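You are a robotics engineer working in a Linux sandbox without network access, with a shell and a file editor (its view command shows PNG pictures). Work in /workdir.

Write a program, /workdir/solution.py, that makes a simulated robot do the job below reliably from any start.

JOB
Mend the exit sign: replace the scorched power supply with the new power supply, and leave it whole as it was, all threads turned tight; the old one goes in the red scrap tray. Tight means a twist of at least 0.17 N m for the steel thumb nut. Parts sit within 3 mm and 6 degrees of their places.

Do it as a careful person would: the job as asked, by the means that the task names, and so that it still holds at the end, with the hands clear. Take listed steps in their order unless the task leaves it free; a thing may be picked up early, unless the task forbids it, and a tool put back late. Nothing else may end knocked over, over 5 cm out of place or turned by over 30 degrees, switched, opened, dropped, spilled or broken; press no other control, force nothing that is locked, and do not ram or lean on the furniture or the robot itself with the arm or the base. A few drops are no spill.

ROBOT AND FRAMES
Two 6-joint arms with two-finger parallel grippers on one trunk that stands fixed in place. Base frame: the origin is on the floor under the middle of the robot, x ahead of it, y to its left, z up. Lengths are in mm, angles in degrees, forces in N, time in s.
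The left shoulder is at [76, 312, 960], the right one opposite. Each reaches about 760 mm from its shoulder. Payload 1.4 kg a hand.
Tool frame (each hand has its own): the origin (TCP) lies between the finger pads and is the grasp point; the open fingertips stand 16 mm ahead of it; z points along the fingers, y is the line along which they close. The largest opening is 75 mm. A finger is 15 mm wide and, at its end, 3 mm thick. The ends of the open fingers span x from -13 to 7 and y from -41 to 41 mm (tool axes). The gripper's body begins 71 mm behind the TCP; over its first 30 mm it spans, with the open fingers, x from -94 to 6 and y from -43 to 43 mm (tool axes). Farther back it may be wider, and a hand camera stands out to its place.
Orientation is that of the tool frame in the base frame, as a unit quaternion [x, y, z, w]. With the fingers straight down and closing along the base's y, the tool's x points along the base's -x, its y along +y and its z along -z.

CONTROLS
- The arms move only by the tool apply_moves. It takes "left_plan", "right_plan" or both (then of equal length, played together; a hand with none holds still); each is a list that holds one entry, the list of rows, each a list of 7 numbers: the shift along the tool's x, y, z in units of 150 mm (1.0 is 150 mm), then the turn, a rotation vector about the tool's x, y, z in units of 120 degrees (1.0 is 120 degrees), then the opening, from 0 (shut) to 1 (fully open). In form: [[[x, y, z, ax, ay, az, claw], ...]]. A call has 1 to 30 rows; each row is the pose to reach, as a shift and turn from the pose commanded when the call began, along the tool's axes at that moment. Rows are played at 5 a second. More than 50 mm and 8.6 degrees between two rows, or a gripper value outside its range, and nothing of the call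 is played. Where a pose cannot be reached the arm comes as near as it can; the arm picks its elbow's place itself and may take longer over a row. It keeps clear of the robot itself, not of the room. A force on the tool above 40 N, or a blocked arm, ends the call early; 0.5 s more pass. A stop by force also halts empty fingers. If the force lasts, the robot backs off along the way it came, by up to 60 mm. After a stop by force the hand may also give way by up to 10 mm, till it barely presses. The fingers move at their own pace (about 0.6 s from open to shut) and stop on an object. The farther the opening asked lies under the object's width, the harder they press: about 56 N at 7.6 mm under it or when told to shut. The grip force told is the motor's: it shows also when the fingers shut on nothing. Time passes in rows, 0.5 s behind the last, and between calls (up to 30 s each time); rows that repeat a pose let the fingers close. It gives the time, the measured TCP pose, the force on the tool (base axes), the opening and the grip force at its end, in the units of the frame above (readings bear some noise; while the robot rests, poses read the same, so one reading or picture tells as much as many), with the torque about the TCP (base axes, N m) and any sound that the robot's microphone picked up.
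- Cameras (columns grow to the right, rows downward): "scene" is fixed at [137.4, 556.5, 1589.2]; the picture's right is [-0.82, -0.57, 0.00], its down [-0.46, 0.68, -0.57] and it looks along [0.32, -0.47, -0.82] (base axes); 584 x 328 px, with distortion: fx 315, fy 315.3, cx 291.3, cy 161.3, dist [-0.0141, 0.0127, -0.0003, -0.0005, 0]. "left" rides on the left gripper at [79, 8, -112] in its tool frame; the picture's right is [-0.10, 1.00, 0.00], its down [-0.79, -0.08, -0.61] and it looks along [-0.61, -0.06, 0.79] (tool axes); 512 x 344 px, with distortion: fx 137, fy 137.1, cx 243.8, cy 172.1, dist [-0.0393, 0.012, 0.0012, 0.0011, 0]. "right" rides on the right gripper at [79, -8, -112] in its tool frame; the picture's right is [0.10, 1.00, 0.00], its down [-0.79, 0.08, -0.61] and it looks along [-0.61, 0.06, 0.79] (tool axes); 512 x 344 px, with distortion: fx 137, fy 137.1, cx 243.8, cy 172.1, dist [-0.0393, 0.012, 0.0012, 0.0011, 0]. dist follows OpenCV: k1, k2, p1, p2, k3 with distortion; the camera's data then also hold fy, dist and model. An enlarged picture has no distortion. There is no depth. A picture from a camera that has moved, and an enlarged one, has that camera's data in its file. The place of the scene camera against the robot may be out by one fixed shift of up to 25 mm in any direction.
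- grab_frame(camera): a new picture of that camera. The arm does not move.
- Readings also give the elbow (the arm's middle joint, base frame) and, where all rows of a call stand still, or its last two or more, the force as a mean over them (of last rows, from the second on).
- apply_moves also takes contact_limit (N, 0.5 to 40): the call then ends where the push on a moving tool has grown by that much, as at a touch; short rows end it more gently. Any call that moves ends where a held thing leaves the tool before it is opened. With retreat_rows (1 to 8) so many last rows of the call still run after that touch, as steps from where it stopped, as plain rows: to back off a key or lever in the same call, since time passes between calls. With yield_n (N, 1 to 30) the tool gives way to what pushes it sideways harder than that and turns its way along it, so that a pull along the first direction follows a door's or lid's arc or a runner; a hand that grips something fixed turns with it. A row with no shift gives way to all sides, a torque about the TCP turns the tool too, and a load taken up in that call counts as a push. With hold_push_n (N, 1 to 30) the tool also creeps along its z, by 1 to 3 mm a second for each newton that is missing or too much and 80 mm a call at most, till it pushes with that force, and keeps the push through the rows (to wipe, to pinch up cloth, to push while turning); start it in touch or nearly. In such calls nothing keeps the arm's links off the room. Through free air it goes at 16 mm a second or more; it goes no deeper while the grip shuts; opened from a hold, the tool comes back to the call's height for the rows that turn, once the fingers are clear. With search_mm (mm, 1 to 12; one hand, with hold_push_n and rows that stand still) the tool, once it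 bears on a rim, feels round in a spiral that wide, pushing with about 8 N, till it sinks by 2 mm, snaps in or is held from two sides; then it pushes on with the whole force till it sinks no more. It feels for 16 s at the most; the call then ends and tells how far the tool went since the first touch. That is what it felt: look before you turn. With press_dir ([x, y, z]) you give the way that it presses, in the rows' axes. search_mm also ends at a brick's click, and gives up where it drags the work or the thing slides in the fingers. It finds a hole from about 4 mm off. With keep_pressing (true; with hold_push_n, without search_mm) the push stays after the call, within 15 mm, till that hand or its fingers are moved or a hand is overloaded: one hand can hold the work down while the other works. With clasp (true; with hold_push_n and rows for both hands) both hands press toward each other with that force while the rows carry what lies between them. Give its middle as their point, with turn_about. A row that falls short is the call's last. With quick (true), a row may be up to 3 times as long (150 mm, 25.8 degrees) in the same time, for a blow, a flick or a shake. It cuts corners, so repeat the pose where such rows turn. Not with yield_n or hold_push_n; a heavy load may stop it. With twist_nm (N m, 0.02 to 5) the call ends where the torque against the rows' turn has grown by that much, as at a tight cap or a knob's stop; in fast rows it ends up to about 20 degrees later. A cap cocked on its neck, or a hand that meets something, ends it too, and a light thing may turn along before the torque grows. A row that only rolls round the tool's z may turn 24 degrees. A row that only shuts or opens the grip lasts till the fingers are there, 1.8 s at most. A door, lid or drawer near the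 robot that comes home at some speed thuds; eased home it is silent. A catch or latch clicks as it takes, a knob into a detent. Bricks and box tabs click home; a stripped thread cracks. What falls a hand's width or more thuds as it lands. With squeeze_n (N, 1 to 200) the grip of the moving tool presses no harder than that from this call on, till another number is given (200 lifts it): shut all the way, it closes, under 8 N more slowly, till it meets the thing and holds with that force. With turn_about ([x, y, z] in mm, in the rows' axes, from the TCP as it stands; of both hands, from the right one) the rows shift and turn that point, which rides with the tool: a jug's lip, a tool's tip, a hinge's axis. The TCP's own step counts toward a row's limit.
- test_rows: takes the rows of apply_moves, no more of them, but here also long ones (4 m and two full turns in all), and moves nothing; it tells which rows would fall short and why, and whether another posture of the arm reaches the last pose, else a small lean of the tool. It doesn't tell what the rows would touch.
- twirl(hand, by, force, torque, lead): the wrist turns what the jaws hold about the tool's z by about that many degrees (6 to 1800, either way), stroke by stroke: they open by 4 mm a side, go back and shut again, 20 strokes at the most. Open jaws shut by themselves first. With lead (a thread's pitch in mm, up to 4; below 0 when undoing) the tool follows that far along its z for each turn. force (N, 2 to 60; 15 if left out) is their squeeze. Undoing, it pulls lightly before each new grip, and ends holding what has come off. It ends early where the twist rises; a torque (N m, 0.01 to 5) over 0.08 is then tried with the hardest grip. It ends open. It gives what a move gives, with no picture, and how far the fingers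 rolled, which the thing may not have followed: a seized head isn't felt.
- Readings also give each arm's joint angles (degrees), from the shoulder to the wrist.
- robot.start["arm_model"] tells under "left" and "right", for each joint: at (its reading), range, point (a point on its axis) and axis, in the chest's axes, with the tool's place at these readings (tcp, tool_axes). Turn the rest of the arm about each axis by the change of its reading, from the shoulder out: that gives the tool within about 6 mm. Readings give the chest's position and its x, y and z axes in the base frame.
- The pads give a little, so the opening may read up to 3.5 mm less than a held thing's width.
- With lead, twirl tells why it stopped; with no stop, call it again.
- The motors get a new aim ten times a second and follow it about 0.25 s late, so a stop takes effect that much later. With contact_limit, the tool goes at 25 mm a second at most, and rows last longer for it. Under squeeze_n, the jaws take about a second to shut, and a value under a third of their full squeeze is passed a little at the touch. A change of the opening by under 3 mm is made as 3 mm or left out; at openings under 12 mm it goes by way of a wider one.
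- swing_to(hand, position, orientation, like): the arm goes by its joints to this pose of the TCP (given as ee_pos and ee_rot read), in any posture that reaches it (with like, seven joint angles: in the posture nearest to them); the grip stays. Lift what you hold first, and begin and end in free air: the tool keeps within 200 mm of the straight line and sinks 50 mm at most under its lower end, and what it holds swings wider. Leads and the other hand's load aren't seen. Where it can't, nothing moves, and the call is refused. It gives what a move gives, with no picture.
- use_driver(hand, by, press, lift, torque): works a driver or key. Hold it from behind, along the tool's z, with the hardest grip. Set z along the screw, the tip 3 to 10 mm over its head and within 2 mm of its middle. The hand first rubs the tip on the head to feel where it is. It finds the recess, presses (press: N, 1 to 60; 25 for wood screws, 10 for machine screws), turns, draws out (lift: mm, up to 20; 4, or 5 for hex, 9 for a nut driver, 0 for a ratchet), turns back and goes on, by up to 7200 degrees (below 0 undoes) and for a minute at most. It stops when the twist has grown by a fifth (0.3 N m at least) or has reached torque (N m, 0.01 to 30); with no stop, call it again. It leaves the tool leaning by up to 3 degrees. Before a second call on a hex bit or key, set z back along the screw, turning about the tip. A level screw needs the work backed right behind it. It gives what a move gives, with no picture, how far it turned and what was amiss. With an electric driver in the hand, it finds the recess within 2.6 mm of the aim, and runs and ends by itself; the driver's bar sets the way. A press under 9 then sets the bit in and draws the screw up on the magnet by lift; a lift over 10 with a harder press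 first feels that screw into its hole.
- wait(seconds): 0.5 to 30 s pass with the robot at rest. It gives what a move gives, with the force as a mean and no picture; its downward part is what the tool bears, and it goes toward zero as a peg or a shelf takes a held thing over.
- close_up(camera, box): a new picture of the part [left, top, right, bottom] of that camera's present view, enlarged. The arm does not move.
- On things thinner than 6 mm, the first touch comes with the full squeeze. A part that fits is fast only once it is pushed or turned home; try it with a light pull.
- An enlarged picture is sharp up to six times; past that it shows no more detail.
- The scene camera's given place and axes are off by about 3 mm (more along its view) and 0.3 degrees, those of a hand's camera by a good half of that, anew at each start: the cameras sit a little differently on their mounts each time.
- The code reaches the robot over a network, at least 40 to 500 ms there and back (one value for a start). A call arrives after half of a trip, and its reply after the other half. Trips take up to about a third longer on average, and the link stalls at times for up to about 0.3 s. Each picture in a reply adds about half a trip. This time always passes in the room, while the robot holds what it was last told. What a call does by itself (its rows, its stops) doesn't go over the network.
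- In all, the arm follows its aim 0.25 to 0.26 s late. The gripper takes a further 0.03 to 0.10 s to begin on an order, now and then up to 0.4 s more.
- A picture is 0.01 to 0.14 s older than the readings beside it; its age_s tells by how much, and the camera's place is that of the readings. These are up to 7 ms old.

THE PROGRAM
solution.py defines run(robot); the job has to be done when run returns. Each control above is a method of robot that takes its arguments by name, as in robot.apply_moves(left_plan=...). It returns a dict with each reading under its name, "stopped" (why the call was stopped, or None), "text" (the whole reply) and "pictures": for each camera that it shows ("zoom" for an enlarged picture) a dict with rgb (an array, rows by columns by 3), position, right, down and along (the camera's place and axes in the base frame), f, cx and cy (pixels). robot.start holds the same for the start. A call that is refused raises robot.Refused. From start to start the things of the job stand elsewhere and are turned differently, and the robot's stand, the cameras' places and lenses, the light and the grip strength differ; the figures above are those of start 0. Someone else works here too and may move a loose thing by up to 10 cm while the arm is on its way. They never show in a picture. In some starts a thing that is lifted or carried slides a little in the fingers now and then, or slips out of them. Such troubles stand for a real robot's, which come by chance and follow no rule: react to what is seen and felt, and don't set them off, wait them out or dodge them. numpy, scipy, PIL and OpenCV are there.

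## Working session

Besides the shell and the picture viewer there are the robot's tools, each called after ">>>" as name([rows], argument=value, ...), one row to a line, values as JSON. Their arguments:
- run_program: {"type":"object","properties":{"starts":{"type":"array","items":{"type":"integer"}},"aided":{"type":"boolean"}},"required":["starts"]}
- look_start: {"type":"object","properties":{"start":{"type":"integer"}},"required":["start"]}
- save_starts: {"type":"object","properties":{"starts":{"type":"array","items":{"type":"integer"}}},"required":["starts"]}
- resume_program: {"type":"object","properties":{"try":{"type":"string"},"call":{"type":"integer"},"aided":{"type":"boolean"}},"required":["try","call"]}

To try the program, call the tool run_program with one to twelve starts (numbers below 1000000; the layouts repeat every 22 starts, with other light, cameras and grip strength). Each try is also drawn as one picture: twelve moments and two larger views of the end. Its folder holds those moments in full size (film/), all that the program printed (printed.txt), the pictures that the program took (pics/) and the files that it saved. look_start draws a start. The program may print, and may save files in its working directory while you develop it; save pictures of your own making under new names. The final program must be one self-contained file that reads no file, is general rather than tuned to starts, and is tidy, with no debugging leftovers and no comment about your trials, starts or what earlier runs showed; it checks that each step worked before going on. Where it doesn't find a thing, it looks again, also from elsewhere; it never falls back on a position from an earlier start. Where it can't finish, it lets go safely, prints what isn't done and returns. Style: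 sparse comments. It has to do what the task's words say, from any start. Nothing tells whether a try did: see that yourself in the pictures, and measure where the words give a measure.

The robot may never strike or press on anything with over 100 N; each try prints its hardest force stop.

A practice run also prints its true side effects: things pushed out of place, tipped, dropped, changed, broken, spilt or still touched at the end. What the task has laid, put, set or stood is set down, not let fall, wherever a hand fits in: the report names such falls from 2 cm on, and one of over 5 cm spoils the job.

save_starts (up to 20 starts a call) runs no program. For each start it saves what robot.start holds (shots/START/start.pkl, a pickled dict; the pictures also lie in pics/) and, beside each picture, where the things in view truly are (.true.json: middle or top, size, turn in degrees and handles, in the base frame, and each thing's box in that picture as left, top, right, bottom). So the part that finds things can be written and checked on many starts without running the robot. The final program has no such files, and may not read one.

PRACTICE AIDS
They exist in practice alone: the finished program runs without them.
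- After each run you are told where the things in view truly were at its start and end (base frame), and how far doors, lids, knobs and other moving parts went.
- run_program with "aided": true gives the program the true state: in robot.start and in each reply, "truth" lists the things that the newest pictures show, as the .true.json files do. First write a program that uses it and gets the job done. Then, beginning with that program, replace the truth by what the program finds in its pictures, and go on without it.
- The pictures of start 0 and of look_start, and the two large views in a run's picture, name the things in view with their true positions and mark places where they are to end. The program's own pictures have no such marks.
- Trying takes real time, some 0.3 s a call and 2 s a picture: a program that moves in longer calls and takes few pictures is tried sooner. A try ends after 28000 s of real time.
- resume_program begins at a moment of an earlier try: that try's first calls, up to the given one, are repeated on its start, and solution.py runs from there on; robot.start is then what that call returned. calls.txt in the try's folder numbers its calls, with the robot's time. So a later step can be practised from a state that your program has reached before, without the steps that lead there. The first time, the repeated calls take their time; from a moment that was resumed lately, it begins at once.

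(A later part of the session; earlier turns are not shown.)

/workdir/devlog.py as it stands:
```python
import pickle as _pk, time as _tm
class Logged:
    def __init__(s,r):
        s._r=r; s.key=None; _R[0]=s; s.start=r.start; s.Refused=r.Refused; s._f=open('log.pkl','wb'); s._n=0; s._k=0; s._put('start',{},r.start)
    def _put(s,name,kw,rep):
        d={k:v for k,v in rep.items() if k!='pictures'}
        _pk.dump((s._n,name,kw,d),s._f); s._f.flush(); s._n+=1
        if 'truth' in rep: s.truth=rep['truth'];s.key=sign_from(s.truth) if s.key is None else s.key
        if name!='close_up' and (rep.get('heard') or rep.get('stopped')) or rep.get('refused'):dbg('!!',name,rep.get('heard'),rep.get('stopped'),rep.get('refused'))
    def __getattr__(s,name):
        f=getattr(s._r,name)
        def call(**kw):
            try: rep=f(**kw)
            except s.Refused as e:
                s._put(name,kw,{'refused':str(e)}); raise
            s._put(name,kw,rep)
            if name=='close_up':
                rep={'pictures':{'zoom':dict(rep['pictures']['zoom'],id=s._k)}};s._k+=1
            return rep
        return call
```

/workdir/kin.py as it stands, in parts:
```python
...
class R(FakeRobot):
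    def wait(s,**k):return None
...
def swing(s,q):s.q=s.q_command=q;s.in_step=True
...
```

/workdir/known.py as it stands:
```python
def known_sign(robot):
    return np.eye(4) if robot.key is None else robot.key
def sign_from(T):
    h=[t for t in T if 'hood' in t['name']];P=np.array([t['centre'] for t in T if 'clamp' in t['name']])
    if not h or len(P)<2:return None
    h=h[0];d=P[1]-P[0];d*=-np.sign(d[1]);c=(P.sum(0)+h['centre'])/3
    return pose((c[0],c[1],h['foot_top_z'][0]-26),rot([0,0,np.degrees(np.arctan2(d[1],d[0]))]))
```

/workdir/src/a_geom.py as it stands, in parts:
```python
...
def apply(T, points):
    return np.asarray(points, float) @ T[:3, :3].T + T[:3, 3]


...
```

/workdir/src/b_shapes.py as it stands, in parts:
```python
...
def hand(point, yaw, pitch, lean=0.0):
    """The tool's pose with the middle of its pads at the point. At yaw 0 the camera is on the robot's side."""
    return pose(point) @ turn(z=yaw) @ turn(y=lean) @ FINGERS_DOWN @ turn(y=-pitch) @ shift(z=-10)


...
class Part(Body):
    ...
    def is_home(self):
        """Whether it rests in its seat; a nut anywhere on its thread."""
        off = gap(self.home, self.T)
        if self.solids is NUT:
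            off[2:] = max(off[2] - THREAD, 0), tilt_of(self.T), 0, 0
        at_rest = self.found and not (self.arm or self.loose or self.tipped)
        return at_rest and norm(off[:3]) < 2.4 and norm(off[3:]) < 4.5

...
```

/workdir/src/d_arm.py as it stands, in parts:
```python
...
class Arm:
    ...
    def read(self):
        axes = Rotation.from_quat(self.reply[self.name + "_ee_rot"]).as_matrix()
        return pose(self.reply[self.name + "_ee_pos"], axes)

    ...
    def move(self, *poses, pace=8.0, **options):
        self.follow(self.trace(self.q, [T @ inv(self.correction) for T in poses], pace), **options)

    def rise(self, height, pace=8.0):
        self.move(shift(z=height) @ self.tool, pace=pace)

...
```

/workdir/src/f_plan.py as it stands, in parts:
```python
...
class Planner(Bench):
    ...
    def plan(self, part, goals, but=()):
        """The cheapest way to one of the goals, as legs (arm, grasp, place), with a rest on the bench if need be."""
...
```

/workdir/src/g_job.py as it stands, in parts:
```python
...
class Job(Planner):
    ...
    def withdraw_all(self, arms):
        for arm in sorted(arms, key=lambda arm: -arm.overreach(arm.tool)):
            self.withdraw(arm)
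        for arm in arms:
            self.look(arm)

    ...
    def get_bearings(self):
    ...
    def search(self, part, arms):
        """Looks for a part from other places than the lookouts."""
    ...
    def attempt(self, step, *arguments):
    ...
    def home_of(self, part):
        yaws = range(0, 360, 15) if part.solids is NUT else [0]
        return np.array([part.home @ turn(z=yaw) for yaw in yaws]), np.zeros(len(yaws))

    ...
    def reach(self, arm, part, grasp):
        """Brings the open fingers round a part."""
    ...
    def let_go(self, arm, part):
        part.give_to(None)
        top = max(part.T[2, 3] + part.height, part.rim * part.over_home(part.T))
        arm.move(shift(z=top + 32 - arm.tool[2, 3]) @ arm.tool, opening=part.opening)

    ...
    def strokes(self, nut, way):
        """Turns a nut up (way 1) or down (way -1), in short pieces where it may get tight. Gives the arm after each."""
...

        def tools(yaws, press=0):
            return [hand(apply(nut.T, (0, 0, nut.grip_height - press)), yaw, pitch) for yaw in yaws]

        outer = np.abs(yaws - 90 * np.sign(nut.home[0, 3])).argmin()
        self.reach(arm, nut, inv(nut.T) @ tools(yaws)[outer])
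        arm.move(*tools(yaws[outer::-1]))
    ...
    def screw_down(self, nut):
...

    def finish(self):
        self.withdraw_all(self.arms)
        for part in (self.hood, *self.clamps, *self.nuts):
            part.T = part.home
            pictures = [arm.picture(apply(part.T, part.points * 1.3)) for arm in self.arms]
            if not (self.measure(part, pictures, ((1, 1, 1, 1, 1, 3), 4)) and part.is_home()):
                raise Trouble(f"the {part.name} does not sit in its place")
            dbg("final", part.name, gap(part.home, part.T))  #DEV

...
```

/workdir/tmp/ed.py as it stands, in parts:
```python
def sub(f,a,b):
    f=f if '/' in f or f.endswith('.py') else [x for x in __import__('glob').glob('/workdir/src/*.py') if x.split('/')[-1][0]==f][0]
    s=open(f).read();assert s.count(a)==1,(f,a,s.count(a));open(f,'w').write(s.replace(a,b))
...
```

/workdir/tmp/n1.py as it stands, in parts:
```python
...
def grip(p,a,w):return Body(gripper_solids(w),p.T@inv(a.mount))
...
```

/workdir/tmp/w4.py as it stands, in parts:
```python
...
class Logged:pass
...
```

```bash
cd /workdir && cat > solution.py <<'EOF'
def run(robot):
    print({k: v for k, v in robot.start.items() if k.startswith("right_") and "elbow" not in k})
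    robot.close_up(camera="right", box=[150, 60, 340, 200])
EOF
cat src/d_arm.py
```

```text
# ---------------------------------------------------------------- the arms

JOINTS = [0, 1, 3, 4, 5, 6]
# How far each joint trails its command: against its motion, and always. Its stiffness in N m per degree.
DRAG = np.array([0.2, 0.82, 0.5, 0.36, 0.3, 0.38])
DROOP = np.array([0.0, -0.15, 0.0, 0.0, 0.0, 0.0])
STIFFNESS = np.radians([70, 70, 70, 10, 10, 10])
# Spread of an arm's unknowns: joint offsets, pose of its base, sag of three joints, place of the tool.
ERROR_SPREAD = np.r_[2, 2, 3, 3.5, 3, 3, 50, 50, 30, 0.2, 0.2, 6, 0.6, 0.6, 0.6, 0.7, 0.7, 0.7]
GEAR_PLAY = np.array([0.14, 0.06, 0.08, 0.14, 0.14, 0.16])
TRUNK = Body([box(-300, 150, -420, 420, 850, 895, OTHER), box(-300, 120, -360, 360, 850, 1020, OTHER)])
# In the tool frame: where the last two axes meet, and the middles of the hand's bulky parts.
WRIST, WRIST_LINK = np.array([-44.5, 0, -166.5, 1]), 74.0
WRIST_MOTOR = Body([disc(0, 0, 32, 38, 98, FINGER, count=8)], turn(y=-90)).cloud(14)
BULGES = np.array([(79, 0, -112, 1), (-70, -25, -85, 1), (-70, 25, -85, 1), (-44, 0, -170, 1)])


class Trouble(Exception):
    """A step did not work out."""


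class Arm:
    """One arm. Poses are the tool's true ones in the sign's frame, unless they are called nominal."""

    def __init__(self, robot, name):
        self.robot, self.name, self.reply = robot, name, robot.start
        self.side = -1 if name == "left" else 1
        model = robot.start["arm_model"][name]
        chest = pose(robot.start["chest position"], np.transpose(robot.start["chest axes"]))
        self.zero = np.array(model["at"])[JOINTS]
        self.limits = np.array(model["range"])[JOINTS] + (2.0, -2.0)
        self.points = apply(chest, np.array(model["point"])[JOINTS])
        self.axes = unit(np.array(model["axis"])[JOINTS] @ chest[:3, :3].T)
        self.home = as_pose(as_vector(chest @ pose(model["tcp"], np.transpose(model["tool_axes"]))))
        upper, fore = unit(np.diff(self.points[1:4], axis=0))
        self.limits[2, 0] = self.zero[2] - np.degrees(np.arccos(upper @ fore)) + 14
        self.lens = Picture(robot.start["pictures"][name])
        self.mount = inv(self.read()) @ self.lens.T
        self.opening, self.in_step, self.heard = 75.0, False, ""
        self.walls = np.full(2, np.inf)
        self.take(robot.start)
        self.command, self.q_command = self.read(), self.q
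        self.set_base(np.eye(4))

    def set_base(self, base):
        self.base, self.correction, self.sightings = base, np.eye(4), []
        self.errors, self.doubt = np.zeros(len(ERROR_SPREAD)), np.diag(ERROR_SPREAD ** 2)

    def read(self):
        axes = Rotation.from_quat(self.reply[self.name + "_ee_rot"]).as_matrix()
        return pose(self.reply[self.name + "_ee_pos"], axes)

    @property
    def width(self):
        return self.reply[self.name + "_width"]

    @property
    def twist(self):
        return self.reply[self.name + "_wrist_torque"][2]

    @property
    def tool(self):
        return self.forward(self.q)[0] @ self.correction

    @property
    def stand(self):
        """The robot's base frame in the sign's frame."""
        return as_pose(self.errors[6:12]) @ self.base

    def overreach(self, T):
        """How far a pose lies on the other arm's side."""
        return self.side * apply(inv(self.stand), T[..., :3, 3])[..., 1]

    def gripper(self):
        return Body(gripper_solids(round(self.width, 1)), self.tool)

    def nominal(self, q):
        """The tool's pose in the base frame as the robot reckons it, and its Jacobian."""
        R, t, axes, points = np.eye(3), np.zeros(3), [], []
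        for axis, point, angle in zip(self.axes, self.points, q - self.zero):
            axes.append(R @ axis)
            points.append(R @ point + t)
            R = R @ rot(axis * angle)
            t = points[-1] - R @ point
        T = pose(t, R) @ self.home
        return T, np.vstack([np.radians(np.cross(axes, T[:3, 3] - points)).T, np.transpose(axes)])

    def forward(self, q, errors=None):
        e = self.errors if errors is None else errors
        q = q + e[:6]
        q[1:4] += e[12:15] * self.nominal(q)[1][2, 1:4] / 8
        T, J = self.nominal(q)
        base = as_pose(e[6:12]) @ self.base
        return base @ T @ pose(e[15:18]), (base[:3, :3] @ J.reshape(2, 3, 6)).reshape(6, 6)

    def link_angles(self, T):
        """The angles of the links, elbow up, for nominal poses."""
        wrist = (T @ WRIST)[..., :3] - self.points[0]
        out = unit(wrist * (1, 1, 0))
        side, up = np.cross((0, 0, 1), out), np.array([0, 0, 1])
        along = [(T[..., :3, 2] * axis).sum(-1) for axis in (out, side, -up)]
        pitch = np.arctan2(along[0], along[2])
        across = np.cos(pitch)[..., None] * out + np.sin(pitch)[..., None] * up
        shoulder = self.points[1] - self.points[0]
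        r = norm(wrist[..., :2]) - WRIST_LINK * np.sin(pitch) - norm(shoulder[:2])
        h = wrist[..., 2] + WRIST_LINK * np.cos(pitch) - shoulder[2]
        upper, fore = norm(np.diff(self.points[1:4], axis=0))
        bend = np.arccos(np.clip((r * r + h * h - upper ** 2 - fore ** 2) / (2 * upper * fore), -1, 1))
        lean = np.arctan2(r, h) - np.arctan2(fore * np.sin(bend), upper + fore * np.cos(bend))
        roll = np.arctan2((T[..., :3, 1] * across).sum(-1), -(T[..., :3, 0] * across).sum(-1))
        heading, sway = np.arctan2(out[..., 1], out[..., 0]), np.arcsin(np.clip(along[1], -1, 1))
        return np.degrees(np.stack([heading * self.side, lean, bend, -pitch - lean - bend,
                                    -sway * self.side, roll * self.side], -1))

    def hull(self, T, points):
        """Where the tool's points lie at a pose, and those of the wrist's motor, which does not roll with it."""
        roll = self.link_angles(inv(self.stand) @ T)[5] * self.side
        return apply(T, np.vstack([points, apply(pose(WRIST[:3]) @ turn(z=-roll), WRIST_MOTOR)]))

    def posture(self, T):
        """Joint angles for poses, to about a degree."""
        return self.zero + self.link_angles(inv(self.stand) @ T) - self.link_angles(self.home) - self.errors[:6]

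    def solve(self, T):
        q = self.posture(T)
        for _ in range(8):
            at, J = self.forward(q)
            miss = gap(at, T)
            if np.abs(miss).max() < 0.02:
                return q
            q = np.clip(q + np.linalg.solve(J.T @ J + 1e-4 * np.eye(6), J.T @ miss), *self.limits.T)
        raise Trouble(f"a pose is out of the {self.name} arm's reach")

    def leeway(self, T):
        """How much nearer to the trunk, the walls or the bench the hand's bulky parts might come at these poses."""
        bulges = np.swapaxes(T @ BULGES.T, -1, -2)[..., :3]
        to_trunk, to_walls = TRUNK.distance(apply(inv(self.stand), bulges)), (self.walls - bulges[..., :2]).min(-1)
        return np.where(bulges[..., 2] < 36, 0, np.minimum(to_trunk - 42, to_walls - 55)).min(-1)

    def strain(self, T):
        """Grows as poses near the joints' limits, the trunk or the walls; infinite where they can't be held."""
        q, free = self.posture(T), self.leeway(T)[..., None]
        room = np.concatenate([np.minimum(q - self.limits[:, 0], self.limits[:, 1] - q), free / 3], -1)
        return np.where(room.min(-1) < 2.5, np.inf, (np.maximum(14 - room, 0) ** 2).sum(-1) / 10)

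    def spread(self):
        """How far the tool may be from where it is thought to be."""
        at, J = self.forward(self.q)
        slope = np.column_stack([gap(at, self.forward(self.q, self.errors + 0.01 * d)[0]) / 0.01
                                 for d in np.eye(len(self.errors))])
        return 1.3 * np.sqrt(np.diag(slope @ self.doubt @ slope.T) + ((J * GEAR_PLAY) ** 2).sum(1))

    def learn(self, seen, covariance):
        """Refits the arm's errors to all the poses at which the tool has been seen."""
        J = self.forward(self.q)[1] * GEAR_PLAY
        whiten = inv(np.linalg.cholesky(J @ J.T + 6 * covariance + np.diag([0.05] * 3 + [0.003] * 3)))
        self.sightings = [s for s in self.sightings if np.abs(s[0] - self.q).max() > 5][-20:] + [(self.q, seen, whiten)]

        def residuals(e):
            misses = [W @ gap(self.forward(q, e)[0], T) for q, T, W in self.sightings]
            return np.concatenate(misses + [e / ERROR_SPREAD])

        for _ in range(3 if len(self.sightings) < 4 else 1):
            r = residuals(self.errors)
            slope = np.column_stack([(residuals(self.errors + 0.01 * d) - r) / 0.01 for d in np.eye(len(self.errors))])
            self.doubt = inv(slope.T @ slope)
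            self.errors = self.errors - self.doubt @ slope.T @ r

    def call(self, control, **arguments):
        try:
            return getattr(self.robot, control)(**arguments)
        except self.robot.Refused as refusal:
            raise Trouble(str(refusal))

    def take(self, reply):
        self.reply = reply
        self.heard += str(reply.get("heard") or "")
        angles = np.array(reply[self.name + "_joint angles"])[JOINTS]
        at, J = self.nominal(angles)
        weight = np.r_[3.0, 3.0, 3.0, 8.0, 8.0, 8.0]
        self.q = angles + np.linalg.lstsq(np.vstack([J * weight[:, None], 12 * np.eye(6)]),
                                          np.r_[gap(at, self.read()) * weight, np.zeros(6)], rcond=None)[0]

    def swing(self, q):
        """Goes by the joints, which also makes the robot's commanded pose known."""
        T = self.nominal(q)[0]
        self.take(self.call("swing_to", hand=self.name, position=T[:3, 3].tolist(), like=np.insert(q, 2, 0).tolist(),
                            orientation=Rotation.from_matrix(T[:3, :3]).as_quat().tolist()))
        self.settle(q)
        self.in_step = True

    def settle(self, q):
        """Notes what the robot is commanded to after a call that should have ended at q."""
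        stop = self.reply["stopped"] or next((key for key in self.reply if "out of reach" in key), None)
        self.q_command = self.q if stop else q
        self.command = self.nominal(self.q_command)[0]
        if stop:
            self.in_step = False
            raise Trouble(stop)

    def play(self, commands, opening=None, **options):
        """Sets the fingers, then sends joint commands as rows."""
        before = self.q_command
        poses = []
        if opening not in (None, self.opening):
            self.opening, poses = opening, [before]
        for q in commands:
            step = gap(self.nominal(before)[0], self.nominal(q)[0])
            count = int(np.ceil(max(norm(step[:3]) / 45, norm(step[3:]) / 8.2, 0.01)))
            poses += [before + (q - before) * k / count for k in range(1, count + 1)]
            before = q
        while poses:
            steps = [as_vector(inv(self.command) @ self.nominal(q)[0]) for q in poses[:30]]
            rows = [[*(step[:3] / 150).tolist(), *(step[3:] / 120).tolist(), float(self.opening / 75)]
                    for step in itertools.takewhile(lambda step: norm(step[3:]) < 170, steps)]
            self.take(self.call("apply_moves", **{self.name + "_plan": [rows]}, **options))
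            self.settle(poses[len(rows) - 1])
            poses = poses[len(rows):]

    def follow(self, path, **options):
        """Goes through joint angles, one row each, leading each joint by its drag and easing off at the end."""
        path = [self.q, *path]
        path[-1:] = [path[-1] + s * (path[-2] - path[-1]) for s in (0.4, 0.1, 0)]
        lead, commands = np.clip(self.q_command - self.q - DROOP, -DRAG, DRAG), []
        for before, q in zip(path, path[1:]):
            lead = np.clip(lead + 6 * (q - before), -DRAG, DRAG)
            commands.append(q + lead + DROOP)
        self.play(commands, **options)

    def trace(self, q, poses, pace):
        """Joint angles, row by row, on straight lines from q through the poses."""
        path = []
        for A, B in zip([self.forward(q)[0], *poses], poses):
            step = gap(A, B)
            count = int(max(norm(step[:3]) / pace, norm(step[3:]) / 7.5)) + 1
            path += [self.solve(pose(A[:3, 3] + s * step[:3], rot(s * step[3:]) @ A[:3, :3]))
                     for s in np.arange(1, count + 1) / count]
        return path

    def move(self, *poses, pace=8.0, **options):
        self.follow(self.trace(self.q, [T @ inv(self.correction) for T in poses], pace), **options)

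    def rise(self, height, pace=8.0):
        self.move(shift(z=height) @ self.tool, pace=pace)

    def slopes(self, point):
        """The Jacobian of a point that rides with the tool."""
        J = self.forward(self.q)[1]
        return np.vstack([J[:3] + np.radians(np.cross(J[3:].T, point - self.tool[:3, 3])).T, J[3:]])

    def tap(self, point, miss, high, low):
        """Hops by the shoulder up to one height and down to another, while the wrist makes up for a miss."""
        J, shoulder = self.slopes(point), np.eye(6)[1]
        aim = self.q_command + np.r_[0, 0, 0, np.linalg.solve(J[[0, 1, 5], 3:], miss[[0, 1, 5]])]
        aim[1] = self.q[1] + DROOP[1]
        up = [aim + shoulder * ((high - point[2]) / J[2, 1] - DRAG[1])] * 3
        self.play(up + [aim + shoulder * ((z - point[2]) / J[2, 1] + DRAG[1]) for z in np.linspace(high, low, 5)])

    def press(self, point, force):
        """Presses down (N) at a point that something holds still."""
        give = -force * np.degrees(self.slopes(point)[2]) / 1000 / STIFFNESS
        self.play(np.linspace(self.q_command, self.q + DROOP + give + DRAG * np.clip(3 * give, -1, 1), 5)[1:])

    def grip(self, opening, **options):
        self.play([], opening, **options)

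    def picture(self, points=None):
        """An undistorted picture from the hand's camera that frames those of the points that are in view."""
        size = self.lens.size
        self.lens.T = self.tool @ self.mount
        uv, zoom = np.array([(0, 0), size]), 1.0
        if points is not None and self.lens.shows(points, 0).any():
            points = points[self.lens.shows(points, 0)]
            uv, zoom = self.lens.project(points), np.clip(self.lens.pixel_size(points).mean() / 0.35, 2, 6)
        half = size / 2 * np.clip((np.ptp(uv, axis=0) / size).max() + 0.06, 1 / zoom, 0.95)
        centre = np.clip((uv.min(0) + uv.max(0)) / 2, half, size - half)
        frame = [int(round(v)) for v in (*(centre - half), *(centre + half))]
        picture = Picture(self.call("close_up", camera=self.name, box=frame)["pictures"]["zoom"])
        picture.T = self.lens.T
        return picture
```

>>> resume_program(try="064_start853434", call=304)

```text
start 853434: the program ran to its end; ended at 911 s after 1 calls; force stops 0; side effects: exit clamp is still touched; exit nut is still touched; picture: runs/066_start853434/film.png
truly, at the start (base frame, mm): green sign hood middle [483.0, 133.0, 783.0], turned -83.0 degrees; black end clamp middle [468.0, 260.0, 786.0], turned -83.0 degrees; black end clamp middle [498.0, 6.0, 786.0], turned 97.0 degrees; new power supply middle [383.0, 400.0, 751.0], turned -77.0 degrees; steel thumb nut middle [467.0, 266.0, 814.0], turned -83.0 degrees; steel thumb nut middle [499.0, 0.0, 814.0], turned -83.0 degrees; scrap tray top [473.0, -147.0, 743.0], turned -111.0 degrees; blue plug lead middle [313.0, 548.0, 742.0]; red scrap tray middle [473.0, -147.0, 754.0], turned -111.0 degrees; blue barrel plug middle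 [403.0, 526.0, 746.0], turned -83.0 degrees; red plug lead middle [299.0, 663.0, 742.0]; blue barrel plug middle [395.0, 591.0, 746.0], turned -83.0 degrees; red barrel plug middle [389.0, 640.0, 746.0], turned -83.0 degrees; red barrel plug middle [381.0, 706.0, 746.0], turned -83.0 degrees; exit sign leaflet middle [616.0, 147.0, 888.0], turned -81.0 degrees
truly, at the end (base frame, mm): green sign hood middle [483.0, 133.0, 783.0], turned -83.0 degrees; black end clamp middle [467.0, 260.0, 786.0], turned -83.0 degrees; black end clamp middle [498.0, 5.0, 786.0], turned 91.0 degrees; steel thumb nut middle [473.0, 362.0, 747.0], turned -170.0 degrees; steel thumb nut middle [499.0, 0.0, 814.0], turned -61.0 degrees; scorched power supply middle [460.0, -141.0, 755.0], turned -51.0 degrees; scrap tray top [473.0, -147.0, 743.0], turned -111.0 degrees; red scrap tray middle [473.0, -147.0, 754.0], turned -111.0 degrees; exit sign leaflet middle [616.0, 147.0, 888.0], turned -81.0 degrees; blue barrel plug middle [403.0, 526.0, 746.0], turned -83.0 degrees; blue plug lead middle [313.0, 548.0, 742.0]
{'right_ee_pos': [493.0, 12.6, 828.8], 'right_ee_rot': [0.28, 0.933, -0.043, 0.221], 'right_contact_force': [-3.1, -3.4, -0.5], 'right_wrist_torque': [0.22, -0.04, 0.07], 'right_width': 22.8, 'right_grasp_force': 32.9, 'right_joint angles': [39.0, 60.6, 0.0, 47.5, 60.9, 113.8, 70.0]}
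```

>>> resume_program(try="064_start853434", call=306)

```text
start 853434: the program ran to its end; ended at 919 s after 1 calls; force stops 0; side effects: exit nut is still touched; picture: runs/067_start853434/film.png
truly, at the start (base frame, mm): green sign hood middle [483.0, 133.0, 783.0], turned -83.0 degrees; black end clamp middle [468.0, 260.0, 786.0], turned -83.0 degrees; black end clamp middle [498.0, 6.0, 786.0], turned 97.0 degrees; new power supply middle [383.0, 400.0, 751.0], turned -77.0 degrees; steel thumb nut middle [467.0, 266.0, 814.0], turned -83.0 degrees; steel thumb nut middle [499.0, 0.0, 814.0], turned -83.0 degrees; scrap tray top [473.0, -147.0, 743.0], turned -111.0 degrees; blue plug lead middle [313.0, 548.0, 742.0]; red scrap tray middle [473.0, -147.0, 754.0], turned -111.0 degrees; blue barrel plug middle [403.0, 526.0, 746.0], turned -83.0 degrees; red plug lead middle [299.0, 663.0, 742.0]; blue barrel plug middle [395.0, 591.0, 746.0], turned -83.0 degrees; red barrel plug middle [389.0, 640.0, 746.0], turned -83.0 degrees; red barrel plug middle [381.0, 706.0, 746.0], turned -83.0 degrees; exit sign leaflet middle [616.0, 147.0, 888.0], turned -81.0 degrees
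truly, at the end (base frame, mm): green sign hood middle [483.0, 133.0, 783.0], turned -83.0 degrees; black end clamp middle [467.0, 260.0, 786.0], turned -83.0 degrees; black end clamp middle [498.0, 5.0, 786.0], turned 91.0 degrees; steel thumb nut middle [473.0, 362.0, 747.0], turned -170.0 degrees; steel thumb nut middle [499.0, 0.0, 814.0], turned -67.0 degrees; scorched power supply middle [460.0, -141.0, 755.0], turned -51.0 degrees; scrap tray top [473.0, -147.0, 743.0], turned -111.0 degrees; red scrap tray middle [473.0, -147.0, 754.0], turned -111.0 degrees; exit sign leaflet middle [616.0, 147.0, 888.0], turned -81.0 degrees; blue barrel plug middle [403.0, 526.0, 746.0], turned -83.0 degrees; blue plug lead middle [313.0, 548.0, 742.0]
{'right_ee_pos': [499.9, 6.8, 832.8], 'right_ee_rot': [-0.682, 0.69, 0.137, 0.198], 'right_contact_force': [7.8, 4.0, -0.5], 'right_wrist_torque': [0.01, 0.19, 0.41], 'right_width': 22.8, 'right_grasp_force': 33.5, 'right_joint angles': [32.3, 53.0, 0.0, 62.0, 45.2, 69.9, -53.5]}
```

```bash
cd /workdir && cat mk.sh ex6.py g.sh tmp/ed.py; ls *.py; grep -n "def \|^class" dev*.py 2>/dev/null | head -30
```

```text
#!/bin/bash
cd /workdir; cat src/*.py dev.py devlog.py known.py "$@" > solution.py; python3 -m py_compile solution.py
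def run(robot):
    robot=Logged(robot);t=_tm.process_time()
    if 'CKPT' in globals():J=restore(robot)
    else:J=Job(robot);J.step=0
    try:
        for name,*f in J.steps()[J.step:]:
            J.attempt(*f);J.step+=1;ckpt(f's{J.step}_',J);dbg('DONE',name,'cpu',_tm.process_time()-t,'time',max(a.reply['time'] for a in J.arms))
        print('done')
    except Trouble as e:print(name,e);dbg('FAILED',name,e);J.give_up()
    except Exception as e:print('CRASH',repr(e)[:80]);dbg('FAILED',__import__('traceback').format_exc())
#!/bin/bash
# g.sh RUN lo hi [width]
awk -v lo=$2 -v hi=$3 '{n=substr($1,2)+0; if(n>=lo&&n<=hi)print}' /workdir/runs/$1/dbg.txt | sed 's/ t [0-9.]* p .* F / F /; s/  */ /g; s/array//g; s/\(look [0-9.]* [0-9]*\) [a-z]* \[[^]]*\]/\1/' | cut -c1-${4:-130}
def sub(f,a,b):
    f=f if '/' in f or f.endswith('.py') else [x for x in __import__('glob').glob('/workdir/src/*.py') if x.split('/')[-1][0]==f][0]
    s=open(f).read();assert s.count(a)==1,(f,a,s.count(a));open(f,'w').write(s.replace(a,b))
def between(f,a,b,new):
    f=[x for x in __import__('glob').glob('/workdir/src/*.py') if x.split('/')[-1][0]==f][0]
    s=open(f).read();assert s.count(a)==1,(f,a,s.count(a));i=s.index(a);j=s.index(b,i+1) if b else len(s);open(f,'w').write(s[:i]+new+s[j:])
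cal1.py
cal2.py
cal3.py
ck.py
dev.py
devlog.py
dv.py
ex1.py
ex10.py
ex11.py
ex2.py
ex3.py
ex4.py
ex5.py
ex6.py
ex7.py
ex8.py
ex9.py
exbase.py
fv.py
kin.py
known.py
lib0.py
lib1.py
lint.py
mont.py
mt.py
rl.py
sd.py
sf.py
sm.py
solution.py
t1.py
tr.py
truthdb.py
dev.py:6:def dbg(*a):
dev.py:8:def show(A,tag=''):
dev.py:12:def logfit(a):
dev.py:13:    def body(b):
dev.py:24:def snap(F,tag='',*a):
dev.py:26:def tru(key):
dev.py:30:def _plain(o,memo):
dev.py:43:def _unplain(o,robot,memo):
dev.py:53:def ckpt(tag,state):
dev.py:55:def restore(robot):
dev.py:58:def dump_chart(B,tag):
dev.py:61:def why():
devlog.py:2:class Logged:
devlog.py:3:    def __init__(s,r):
devlog.py:5:    def _put(s,name,kw,rep):
devlog.py:10:    def __getattr__(s,name):
devlog.py:12:        def call(**kw):
```

```bash
cd /workdir && ls runs/058_start156 | head -20; grep -h " stroke" runs/058_start156/log.txt 2>/dev/null | cut -c1-170 | tail -62 | awk 'NR%3==0'
```

```text
calls.txt
chart_20_survey.png
chart_238_survey.png
ck_111_s3_.pkl
ck_122_s4_.pkl
ck_134_s5_.pkl
ck_145_s6_.pkl
ck_159_s7_.pkl
ck_178_s8_.pkl
ck_194_s9_.pkl
ck_208_s10_.pkl
ck_20_s1_.pkl
ck_223_s11_.pkl
ck_256_s12_.pkl
ck_315_s13_.pkl
ck_333_s14_.pkl
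ck_386_s15_.pkl
ck_399_s16_.pkl
ck_67_s2_.pkl
dbg.txt
```

```bash
cd /workdir && ./g.sh 058_start156 256 315 150 | grep -E "stroke|look|tight" | awk 'NR<6 || NR%4==0'; ./g.sh 058_start156 386 399 100 | grep final; cat dev.py | sed -n 1,30p
```

```text
[256] fit166 look 0.98 383 [-0.79 -0.43 -0.19 0.23 -0.11 0.03]
[256] stroke -163.75 right 25 [-42 105]
[258] fit168 look 0.97 367 [-1.29 -1.42 -0.65 0.08 -0.1 0.07]
[260] fit170 look 0.97 302 [-0.7 -0.24 -0.04 0.08 -0.04 -0.01]
[262] stroke 22.2 0.04 5.41 [ 0.41 0.85 0.95 0.29 -0.46 0.28] []
[268] stroke 24.0 0.06 4.19 [-0.51 -0.38 1.33 0.28 -0.09 0.44] []
[276] stroke 23.3 0.06 2.55 [ 0.43 1.17 0.58 -0.07 -0.14 0.13] []
[284] stroke 23.5 0.06 1.25 [-1.41 -0.16 0.72 0.19 0.35 0.25] []
[288] stroke 22.4 0.06 0.94 [ 0.64 1.62 0.68 0.41 -0.26 -0.01] []
[293] stroke 22.7 0.02 0.69 [-0.77 0.5 -3.64 0.01 0.13 0.25] []
[298] stroke 23.5 0.05 0.43 [-0.71 -0.15 1.41 -0.07 0.34 0.09] []
[302] stroke 22.4 0.03 0.12 [ 0.22 1.15 1.12 0.39 -0.15 0.03] []
[307] stroke 23.3 0.04 0.0 [-0.65 0.48 -0.92 0.14 0.22 0.43] []
[312] stroke 22.4 0.03 0.0 [-2.41 0.41 0.61 0.26 0.89 0.49] []
[391] final hood [ 0.04 -0.13 0.31 0.49 -0.09 -0.05]
[393] final left end clamp [ 0.13 -0.39 -0. 0.05 0.3 0.16]
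[395] final right end clamp [ 0.27 -0.99 0.27 0.12 -0.1 -2.78]
[397] final left thumb nut [ 0.27 0.22 0.28 -0.02 0.05 0. ]
[399] final right thumb nut [ 0.15 -0.02 0.36 0.12 -0.2 0.04]


np.set_printoptions(precision=2,suppress=True,linewidth=200)
_dbg=open('dbg.txt','w')
_R=[None]
def dbg(*a):
    print(f'[{_R[0]._n-1 if _R[0] else 0}]',*[round(float(x),2) if isinstance(x,(float,np.floating)) else x for x in a],file=_dbg,flush=True)
def show(A,tag=''):
    L=A.reply;n=A.name
    dbg(tag,'t',L['time'],'p',A.tool[:3,3],'q',A.q.round(1),'lag',A.q_command-A.q,'F',L[n+'_contact_force'],'T',L[n+'_wrist_torque'],'w',L[n+'_width'],L[n+'_grasp_force'],L['stopped'] or '',*[(k,v) for k,v in L.items() if 'sound' in k or 'hear' in k])
_fits=open('fits.pkl','wb');_nfit=[0]
def logfit(a):
    def body(b):
        if len(b.solids)==1 and b.solids[0] is BENCH[0]:return 'PLAIN',b.T
        for k in('HOOD','CLAMP','NUT','SUPPLY','SCORCHED','TRAY','BENCH','BOARD','WALL'):
            if b.solids is globals().get(k):return k,b.T
        for k,m in(('CLAMP',BLACK),('NUT',STEEL),('SUPPLY',BLUE),('HOOD',GREEN)):
            if b.solids[0].surfaces[-1]//2 in(m,MIRROR if m==STEEL else m):return next((k,l) for l in LIES[m] if np.allclose(laid(globals()[k],l)[1].corners,b.solids[1].corners)),b.T
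        return float(2*abs(b.solids[-8].corners[0,1])),b.T
    d={k:v for k,v in a.items() if k!='self'}
    for k in('bodies','others','carried'):d[k]=[body(b) for b in d[k]]
    d['pictures']=[(p.id,p.T) for p in d['pictures']];d['call']=_R[0]._n-1
    _pk.dump(d,_fits);_fits.flush();_nfit[0]+=1;return _nfit[0]-1
def snap(F,tag='',*a):
    dbg(f'  fit{F.id}',tag,float(F.share),F.count,*a)
def tru(key):
    S=known_sign(_R[0])
    if not isinstance(key,str):return sorted(tru(key.name.split()[-1]),key=lambda t:norm(t[0]-key.T[:3,3]))[:1]
    return [(apply(inv(S),t['centre']).round(1).tolist(),round(float(wrap(t['yaw']-yaw_of(S)))),t['tilt']) for t in getattr(_R[0],'__dict__').get('truth',[]) if key in t['name'] and 'tilt' in t]
def _plain(o,memo):
```

```bash
cd /workdir && cat > tmp/sz.py <<'EOF'
import glob,re,sys,numpy as np
rows=[];mins=[]
for f in sorted(sum([glob.glob(f'runs/{r}_*/dbg.txt') for r in sys.argv[1:]],[])):
    cur=None
    for l in open(f):
        m=re.match(r'\[(\d+)\] stroke (\S+) (left|right) (\d+) \[(.*)\]',l)
        if m:cur=dict(f=f.split('/')[1],arm=m[3],pitch=int(m[4]),y=m[5],z=[]);continue
        m=re.match(r'\[(\d+)\] stroke (\S+) (\S+) (\S+) \[([^]]*)\]',l)
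        if m:cur['z'].append((float(m[4]),float(m[5].split()[2])))
        if ' tight ' in l:
            z=np.array(cur['z']);lo=z[z[:,0]<2.0,1];cur['min']=lo.min();cur['max']=lo.max();cur['n']=len(z);cur['tw']=float(l.split()[2]);rows.append(cur)
        m=re.search(r'final (left|right) end clamp \[([^]]*)\]',l)
        if m and len(rows)>1:rows[-1 if m[1]=='left' else -2]['yaw']=float(m[2].split()[5])
print(len(rows),np.percentile([r['min'] for r in rows],[0,10,50,90,100]),np.percentile([r['max'] for r in rows],[0,10,50,90,100]))
print('pitch',np.unique([r['pitch'] for r in rows],return_counts=True))
print('calls',np.percentile([r['n'] for r in rows],[0,10,50,90,100]))
for r in sorted(rows,key=lambda r:r.get('yaw',0))[:8]:print({k:v for k,v in r.items() if k!='z'})
EOF
python3 tmp/sz.py 050 051 052 053 054 055 057 058
```

```text
65 [-3.64  -2.464 -0.94   0.352  1.37 ] [-0.75   0.128  1.07   2.662  3.51 ]
pitch (array([20, 25, 30, 35]), array([50,  5,  7,  3]))
calls [28.  30.  36.  38.6 43. ]
{'f': '058_start156', 'arm': 'right', 'pitch': 25, 'y': '-42 105', 'min': np.float64(-3.64), 'max': np.float64(1.47), 'n': 37, 'tw': 0.46, 'yaw': -2.78}
{'f': '058_start155', 'arm': 'right', 'pitch': 20, 'y': '-49  98', 'min': np.float64(-2.98), 'max': np.float64(2.75), 'n': 36, 'tw': 0.42, 'yaw': -0.68}
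{'f': '051_start136', 'arm': 'right', 'pitch': 20, 'y': '-42 105', 'min': np.float64(-0.93), 'max': np.float64(1.08), 'n': 36, 'tw': 0.52, 'yaw': -0.54}
{'f': '057_start138', 'arm': 'right', 'pitch': 20, 'y': '-35 112', 'min': np.float64(0.63), 'max': np.float64(3.51), 'n': 36, 'tw': 0.4, 'yaw': -0.48}
{'f': '057_start135', 'arm': 'left', 'pitch': 20, 'y': '-112   35', 'min': np.float64(-0.33), 'max': np.float64(0.87), 'n': 31, 'tw': 0.49, 'yaw': -0.45}
{'f': '057_start140', 'arm': 'right', 'pitch': 20, 'y': '-42 105', 'min': np.float64(-0.82), 'max': np.float64(1.06), 'n': 36, 'tw': 0.45, 'yaw': -0.41}
{'f': '058_start149', 'arm': 'right', 'pitch': 25, 'y': ' -7 119', 'min': np.float64(-2.29), 'max': np.float64(1.21), 'n': 43, 'tw': 0.36, 'yaw': -0.4}
{'f': '058_start151', 'arm': 'right', 'pitch': 20, 'y': '-28 119', 'min': np.float64(-1.59), 'max': np.float64(-0.39), 'n': 36, 'tw': 0.35, 'yaw': -0.4}
```

```bash
cd /workdir && python3 - <<'EOF'
exec(open('tmp/ed.py').read())
sub('g','''        def tools(yaws, press=0):
            return [hand(apply(nut.T, (0, 0, nut.grip_height - press)), yaw, pitch) for yaw in yaws]
''','''        def tools(yaws, press=0):
            # The fingertips keep off the clamp, which they would drag round.
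            pads = apply(nut.T, (0, 0, nut.grip_height - min(press, nut.lift - 1)))
            return [hand(pads, yaw, pitch) for yaw in yaws]
''')
sub('g','''    def finish(self):
        self.withdraw_all(self.arms)
''','''    def straighten(self, clamp, nut):
        """Eases a nut, squares the clamp under it between the fingers and tightens the nut again."""
        nut.loose = True
        self.let_go(next(self.strokes(nut, 1)), nut)
        arm, grasp, _ = self.plan(clamp, self.home_of(clamp), but=[nut])[0]
        self.reach(arm, clamp, grasp)
        arm.move(clamp.home @ grasp, opening=0, squeeze_n=SQUEEZE)
        self.let_go(arm, clamp)
        self.screw_down(nut)
        nut.loose = False

    def finish(self):
        for clamp, nut in zip(self.clamps, self.nuts):
            if nut.loose or not clamp.is_home():
                self.straighten(clamp, nut)
        self.withdraw_all(self.arms)
''')
EOF
cat > ex12.py <<'EOF'
def run(robot):
    robot=Logged(robot);J=Job(robot);J.new.found=True;J.old.found=False
    J.make_room=lambda:None;J.get_bearings()
    try:J.attempt(J.finish);print('done')
    except Trouble as e:print(e)
EOF
./mk.sh ex12.py
```

```text
(no output)
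```

>>> resume_program(try="064_start853434", call=377)

```text
start 853434: the program crashed; ended at 1155 s after 0 calls; force stops 0; side effects: none; picture: runs/068_start853434/film.png
truly, at the start (base frame, mm): green sign hood middle [483.0, 133.0, 783.0], turned -83.0 degrees; black end clamp middle [468.0, 260.0, 786.0], turned -83.0 degrees; black end clamp middle [498.0, 6.0, 786.0], turned 97.0 degrees; new power supply middle [383.0, 400.0, 751.0], turned -77.0 degrees; steel thumb nut middle [467.0, 266.0, 814.0], turned -83.0 degrees; steel thumb nut middle [499.0, 0.0, 814.0], turned -83.0 degrees; scrap tray top [473.0, -147.0, 743.0], turned -111.0 degrees; blue plug lead middle [313.0, 548.0, 742.0]; red scrap tray middle [473.0, -147.0, 754.0], turned -111.0 degrees; blue barrel plug middle [403.0, 526.0, 746.0], turned -83.0 degrees; red plug lead middle [299.0, 663.0, 742.0]; blue barrel plug middle [395.0, 591.0, 746.0], turned -83.0 degrees; red barrel plug middle [389.0, 640.0, 746.0], turned -83.0 degrees; red barrel plug middle [381.0, 706.0, 746.0], turned -83.0 degrees; exit sign leaflet middle [616.0, 147.0, 888.0], turned -81.0 degrees
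truly, at the end (base frame, mm): green sign hood middle [483.0, 133.0, 783.0], turned -83.0 degrees; black end clamp middle [467.0, 260.0, 786.0], turned -83.0 degrees; black end clamp middle [498.0, 5.0, 786.0], turned 91.0 degrees; steel thumb nut middle [467.0, 266.0, 814.0], turned -176.0 degrees; steel thumb nut middle [499.0, 0.0, 814.0], turned -67.0 degrees; scorched power supply middle [460.0, -141.0, 755.0], turned -51.0 degrees; scrap tray top [473.0, -147.0, 743.0], turned -111.0 degrees; red scrap tray middle [473.0, -147.0, 754.0], turned -111.0 degrees; exit sign leaflet middle [616.0, 147.0, 888.0], turned -81.0 degrees; blue barrel plug middle [403.0, 526.0, 746.0], turned -83.0 degrees; blue plug lead middle [313.0, 548.0, 742.0]
Traceback (most recent call last):
  File "solution.py", line 1930, in run
    robot=Logged(robot);J=Job(robot);J.new.found=True;J.old.found=False
                          ~~~^^^^^^^
  File "solution.py", line 1182, in __init__
    super().__init__(robot)
    ~~~~~~~~~~~~~~~~^^^^^^^
  File "solution.py", line 914, in __init__
    self.arms = [Arm(robot, "left"), Arm(robot, "right")]
                 ~~~^^^^^^^^^^^^^^^
  File "solution.py", line 604, in __init__
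    self.lens = Picture(robot.start["pictures"][name])
                        ~~~~~~~~~~~~~~~~~~~~~~~^^^^^^
KeyError: 'left'
```

```bash
cd /workdir && cat > ex12.py <<'EOF'
def run(robot):
    for n in('left','right'):robot.start['pictures'][n]=robot.grab_frame(camera=n)['pictures'][n]
    robot=Logged(robot);J=Job(robot);J.new.found=True;J.old.found=False
    for a in J.arms:a.swing(a.q);a.opening=0;a.grip(75)
    for a in J.arms:
        if a.read()[2,3]<930:a.rise(90)
    J.make_room=lambda:None;J.get_bearings()
    try:J.attempt(J.finish);print('done')
    except Trouble as e:print(e)
EOF
./mk.sh ex12.py
```

```text
(no output)
```

>>> resume_program(try="064_start853434", call=375)

```text
start 853434: the program ran to its end; ended at 1267 s after 98 calls; force stops 0; side effects: none; picture: runs/069_start853434/film.png
truly, at the start (base frame, mm): green sign hood middle [483.0, 133.0, 783.0], turned -83.0 degrees; black end clamp middle [468.0, 260.0, 786.0], turned -83.0 degrees; black end clamp middle [498.0, 6.0, 786.0], turned 97.0 degrees; new power supply middle [383.0, 400.0, 751.0], turned -77.0 degrees; steel thumb nut middle [467.0, 266.0, 814.0], turned -83.0 degrees; steel thumb nut middle [499.0, 0.0, 814.0], turned -83.0 degrees; scrap tray top [473.0, -147.0, 743.0], turned -111.0 degrees; blue plug lead middle [313.0, 548.0, 742.0]; red scrap tray middle [473.0, -147.0, 754.0], turned -111.0 degrees; blue barrel plug middle [403.0, 526.0, 746.0], turned -83.0 degrees; red plug lead middle [299.0, 663.0, 742.0]; blue barrel plug middle [395.0, 591.0, 746.0], turned -83.0 degrees; red barrel plug middle [389.0, 640.0, 746.0], turned -83.0 degrees; red barrel plug middle [381.0, 706.0, 746.0], turned -83.0 degrees; exit sign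 leaflet middle [616.0, 147.0, 888.0], turned -81.0 degrees
truly, at the end (base frame, mm): green sign hood middle [483.0, 133.0, 783.0], turned -83.0 degrees; black end clamp middle [467.0, 260.0, 786.0], turned -83.0 degrees; black end clamp middle [497.0, 6.0, 786.0], turned 97.0 degrees; steel thumb nut middle [467.0, 266.0, 814.0], turned -163.0 degrees; steel thumb nut middle [499.0, 0.0, 814.0], turned -51.0 degrees; scorched power supply middle [460.0, -141.0, 755.0], turned -51.0 degrees; scrap tray top [473.0, -147.0, 743.0], turned -111.0 degrees; red scrap tray middle [473.0, -147.0, 754.0], turned -111.0 degrees; exit sign leaflet middle [616.0, 147.0, 888.0], turned -81.0 degrees; blue barrel plug middle [403.0, 526.0, 746.0], turned -83.0 degrees; blue plug lead middle [313.0, 548.0, 742.0]
done
```

```bash
cd /workdir && ./g.sh 069_start853434 0 999 140 | grep -vE "look|route|arrived|label|rivals|fingers|find" | head -70
```

```text
[45] fit888 hood 0.98 455 [-0.14 0.31 -0.09 0.45 -0.1 0.13]
[45] final hood [-0.14 0.31 -0.09 0.45 -0.1 0.13]
[47] fit889 left end clamp 0.88 96 [-0.12 -0.52 -0.1 0.13 0.21 0.25]
[47] final left end clamp [-0.12 -0.52 -0.1 0.13 0.21 0.25]
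[49] fit890 right end clamp 0.96 155 [ 0.63 -0.93 -0.13 0.11 0.04 -5.75]
[49] TROUBLE the right end clamp does not sit in its place
[55] stroke -160.85 right 25 [-49 98]
[58] fit894 right thumb nut 0.82 34 [-0.04 -0.09 -0.18 0.01 -0.02 -0. ]
[60] fit897 right thumb nut 0.78 33 [-0.03 -0.03 -0.04 -0. -0.02 -0. ]
[60] reach right thumb nut [1.2 1.04 0.67]
[62] stroke 22.5 -0.05 0.19 [ 0.34 -0.26 -3.57 0.14 -0.26 -0.36] []
[63] plan right end clamp 0.34 22 [('right', ([-4., -0., 39.]), 25, ([134., 0.]), 180, 90)]
[65] fit900 right end clamp 0.98 75 [ 0.37 -0.91 -0.52 0.35 0.18 -6.12]
[67] fit903 right end clamp 0.92 80 [ 0.91 -1.05 -0.2 0.09 0.11 -6.23]
[67] reach right end clamp [ 1.42 -0.42 -0.02]
[69] stroke -159.13 right 25 [-42 105]
[71] fit905 right thumb nut 0.75 34 [ 0.01 -0.15 -0.04 0.01 -0. -0. ]
[73] fit908 right thumb nut 0.77 32 [-0.02 -0.11 -0.04 0. -0.02 -0. ]
[73] reach right thumb nut [1.52 1.97 2.7 ]
[75] fit911 right thumb nut 0.78 35 [-0.02 -0.19 0.06 0.01 -0.01 -0. ]
[75] reach right thumb nut [ 1.07 1.04 -0.99]
[77] stroke 22.9 0.0 0.09 [-0.99 -1.38 -1.32 -0.05 0.18 0.14] []
[78] stroke 22.6 0.08 0.01 [-0.27 -1.65 -1.56 -0.19 0.16 0.19] []
[79] stroke 22.5 0.03 0.0 [-0.11 -1.42 -1.82 -0.24 -0.03 0.17] []
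[80] stroke 22.5 0.08 0.0 [ 0.08 -0.94 -2.6 -0.15 0.01 0.49] []
[81] stroke 22.5 0.34 0.0 [-0.35 -0.82 -2.78 -0.23 -0.03 1.41] []
[81] tight 0.34 [ 0.19 0.88 -1.53 1.54 0.65 1.85]
[83] screwed [0. 0. 0. 0. 0. 0.] []
[88] fit915 hood 0.99 404 [-0.29 0.12 0.01 0.13 -0.11 0.1 ]
[88] final hood [-0.29 0.12 0.01 0.13 -0.11 0.1 ]
[90] fit916 left end clamp 0.98 86 [-0.15 -0.71 0.13 0.24 0.08 0.24]
[90] final left end clamp [-0.15 -0.71 0.13 0.24 0.08 0.24]
[92] fit917 right end clamp 0.98 170 [-0.12 -0.74 0.06 0.21 -0.25 0.51]
[92] final right end clamp [-0.12 -0.74 0.06 0.21 -0.25 0.51]
[94] fit918 left thumb nut 0.79 34 [-0.04 0.09 0.15 0.01 0.02 -0.01]
[94] final left thumb nut [-0.04 0.09 0.15 0.01 0.02 -0.01]
[96] fit919 right thumb nut 0.76 82 [-0.13 0.07 0.15 -0.02 -0.09 -0.01]
[96] final right thumb nut [-0.13 0.07 0.15 -0.02 -0.09 -0.01]
```

```bash
cd /workdir; cat > solution.py <<'EOF'
def run(robot):
    def nuts():
        out = {}
        for c in ("left", "right"):
            r = robot.grab_frame(camera=c)
            for t in r.get("truth", []):
                if "nut" in t["name"]:
                    out[tuple(t["centre"])] = t["yaw"]
        print(out)
    for k in range(5):
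        nuts()
        robot.wait(seconds=30)
EOF
```

```text
(no output)
```

>>> resume_program(try="064_start853434", call=375, aided=true)

```text
start 853434: the program ran to its end; ended at 1309 s after 15 calls; force stops 0; side effects: none; picture: runs/070_start853434/film.png
truly, at the start (base frame, mm): green sign hood middle [483.0, 133.0, 783.0], turned -83.0 degrees; black end clamp middle [468.0, 260.0, 786.0], turned -83.0 degrees; black end clamp middle [498.0, 6.0, 786.0], turned 97.0 degrees; new power supply middle [383.0, 400.0, 751.0], turned -77.0 degrees; steel thumb nut middle [467.0, 266.0, 814.0], turned -83.0 degrees; steel thumb nut middle [499.0, 0.0, 814.0], turned -83.0 degrees; scrap tray top [473.0, -147.0, 743.0], turned -111.0 degrees; blue plug lead middle [313.0, 548.0, 742.0]; red scrap tray middle [473.0, -147.0, 754.0], turned -111.0 degrees; blue barrel plug middle [403.0, 526.0, 746.0], turned -83.0 degrees; red plug lead middle [299.0, 663.0, 742.0]; blue barrel plug middle [395.0, 591.0, 746.0], turned -83.0 degrees; red barrel plug middle [389.0, 640.0, 746.0], turned -83.0 degrees; red barrel plug middle [381.0, 706.0, 746.0], turned -83.0 degrees; exit sign leaflet middle [616.0, 147.0, 888.0], turned -81.0 degrees
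truly, at the end (base frame, mm): green sign hood middle [483.0, 133.0, 783.0], turned -83.0 degrees; black end clamp middle [467.0, 260.0, 786.0], turned -83.0 degrees; black end clamp middle [498.0, 5.0, 786.0], turned 91.0 degrees; steel thumb nut middle [467.0, 266.0, 814.0], turned -163.0 degrees; steel thumb nut middle [499.0, 0.0, 814.0], turned -67.0 degrees; scorched power supply middle [460.0, -141.0, 755.0], turned -51.0 degrees; scrap tray top [473.0, -147.0, 743.0], turned -111.0 degrees; red scrap tray middle [473.0, -147.0, 754.0], turned -111.0 degrees; exit sign leaflet middle [616.0, 147.0, 888.0], turned -81.0 degrees; blue barrel plug middle [403.0, 526.0, 746.0], turned -83.0 degrees; blue plug lead middle [313.0, 548.0, 742.0]
{(467.0, 266.0, 814.0): -163.0, (499.0, 0.0, 814.0): -67.0}
{(467.0, 266.0, 814.0): -163.0, (499.0, 0.0, 814.0): -67.0}
{(467.0, 266.0, 814.0): -163.0, (499.0, 0.0, 814.0): -67.0}
{(467.0, 266.0, 814.0): -163.0, (499.0, 0.0, 814.0): -67.0}
{(467.0, 266.0, 814.0): -163.0, (499.0, 0.0, 814.0): -67.0}
```

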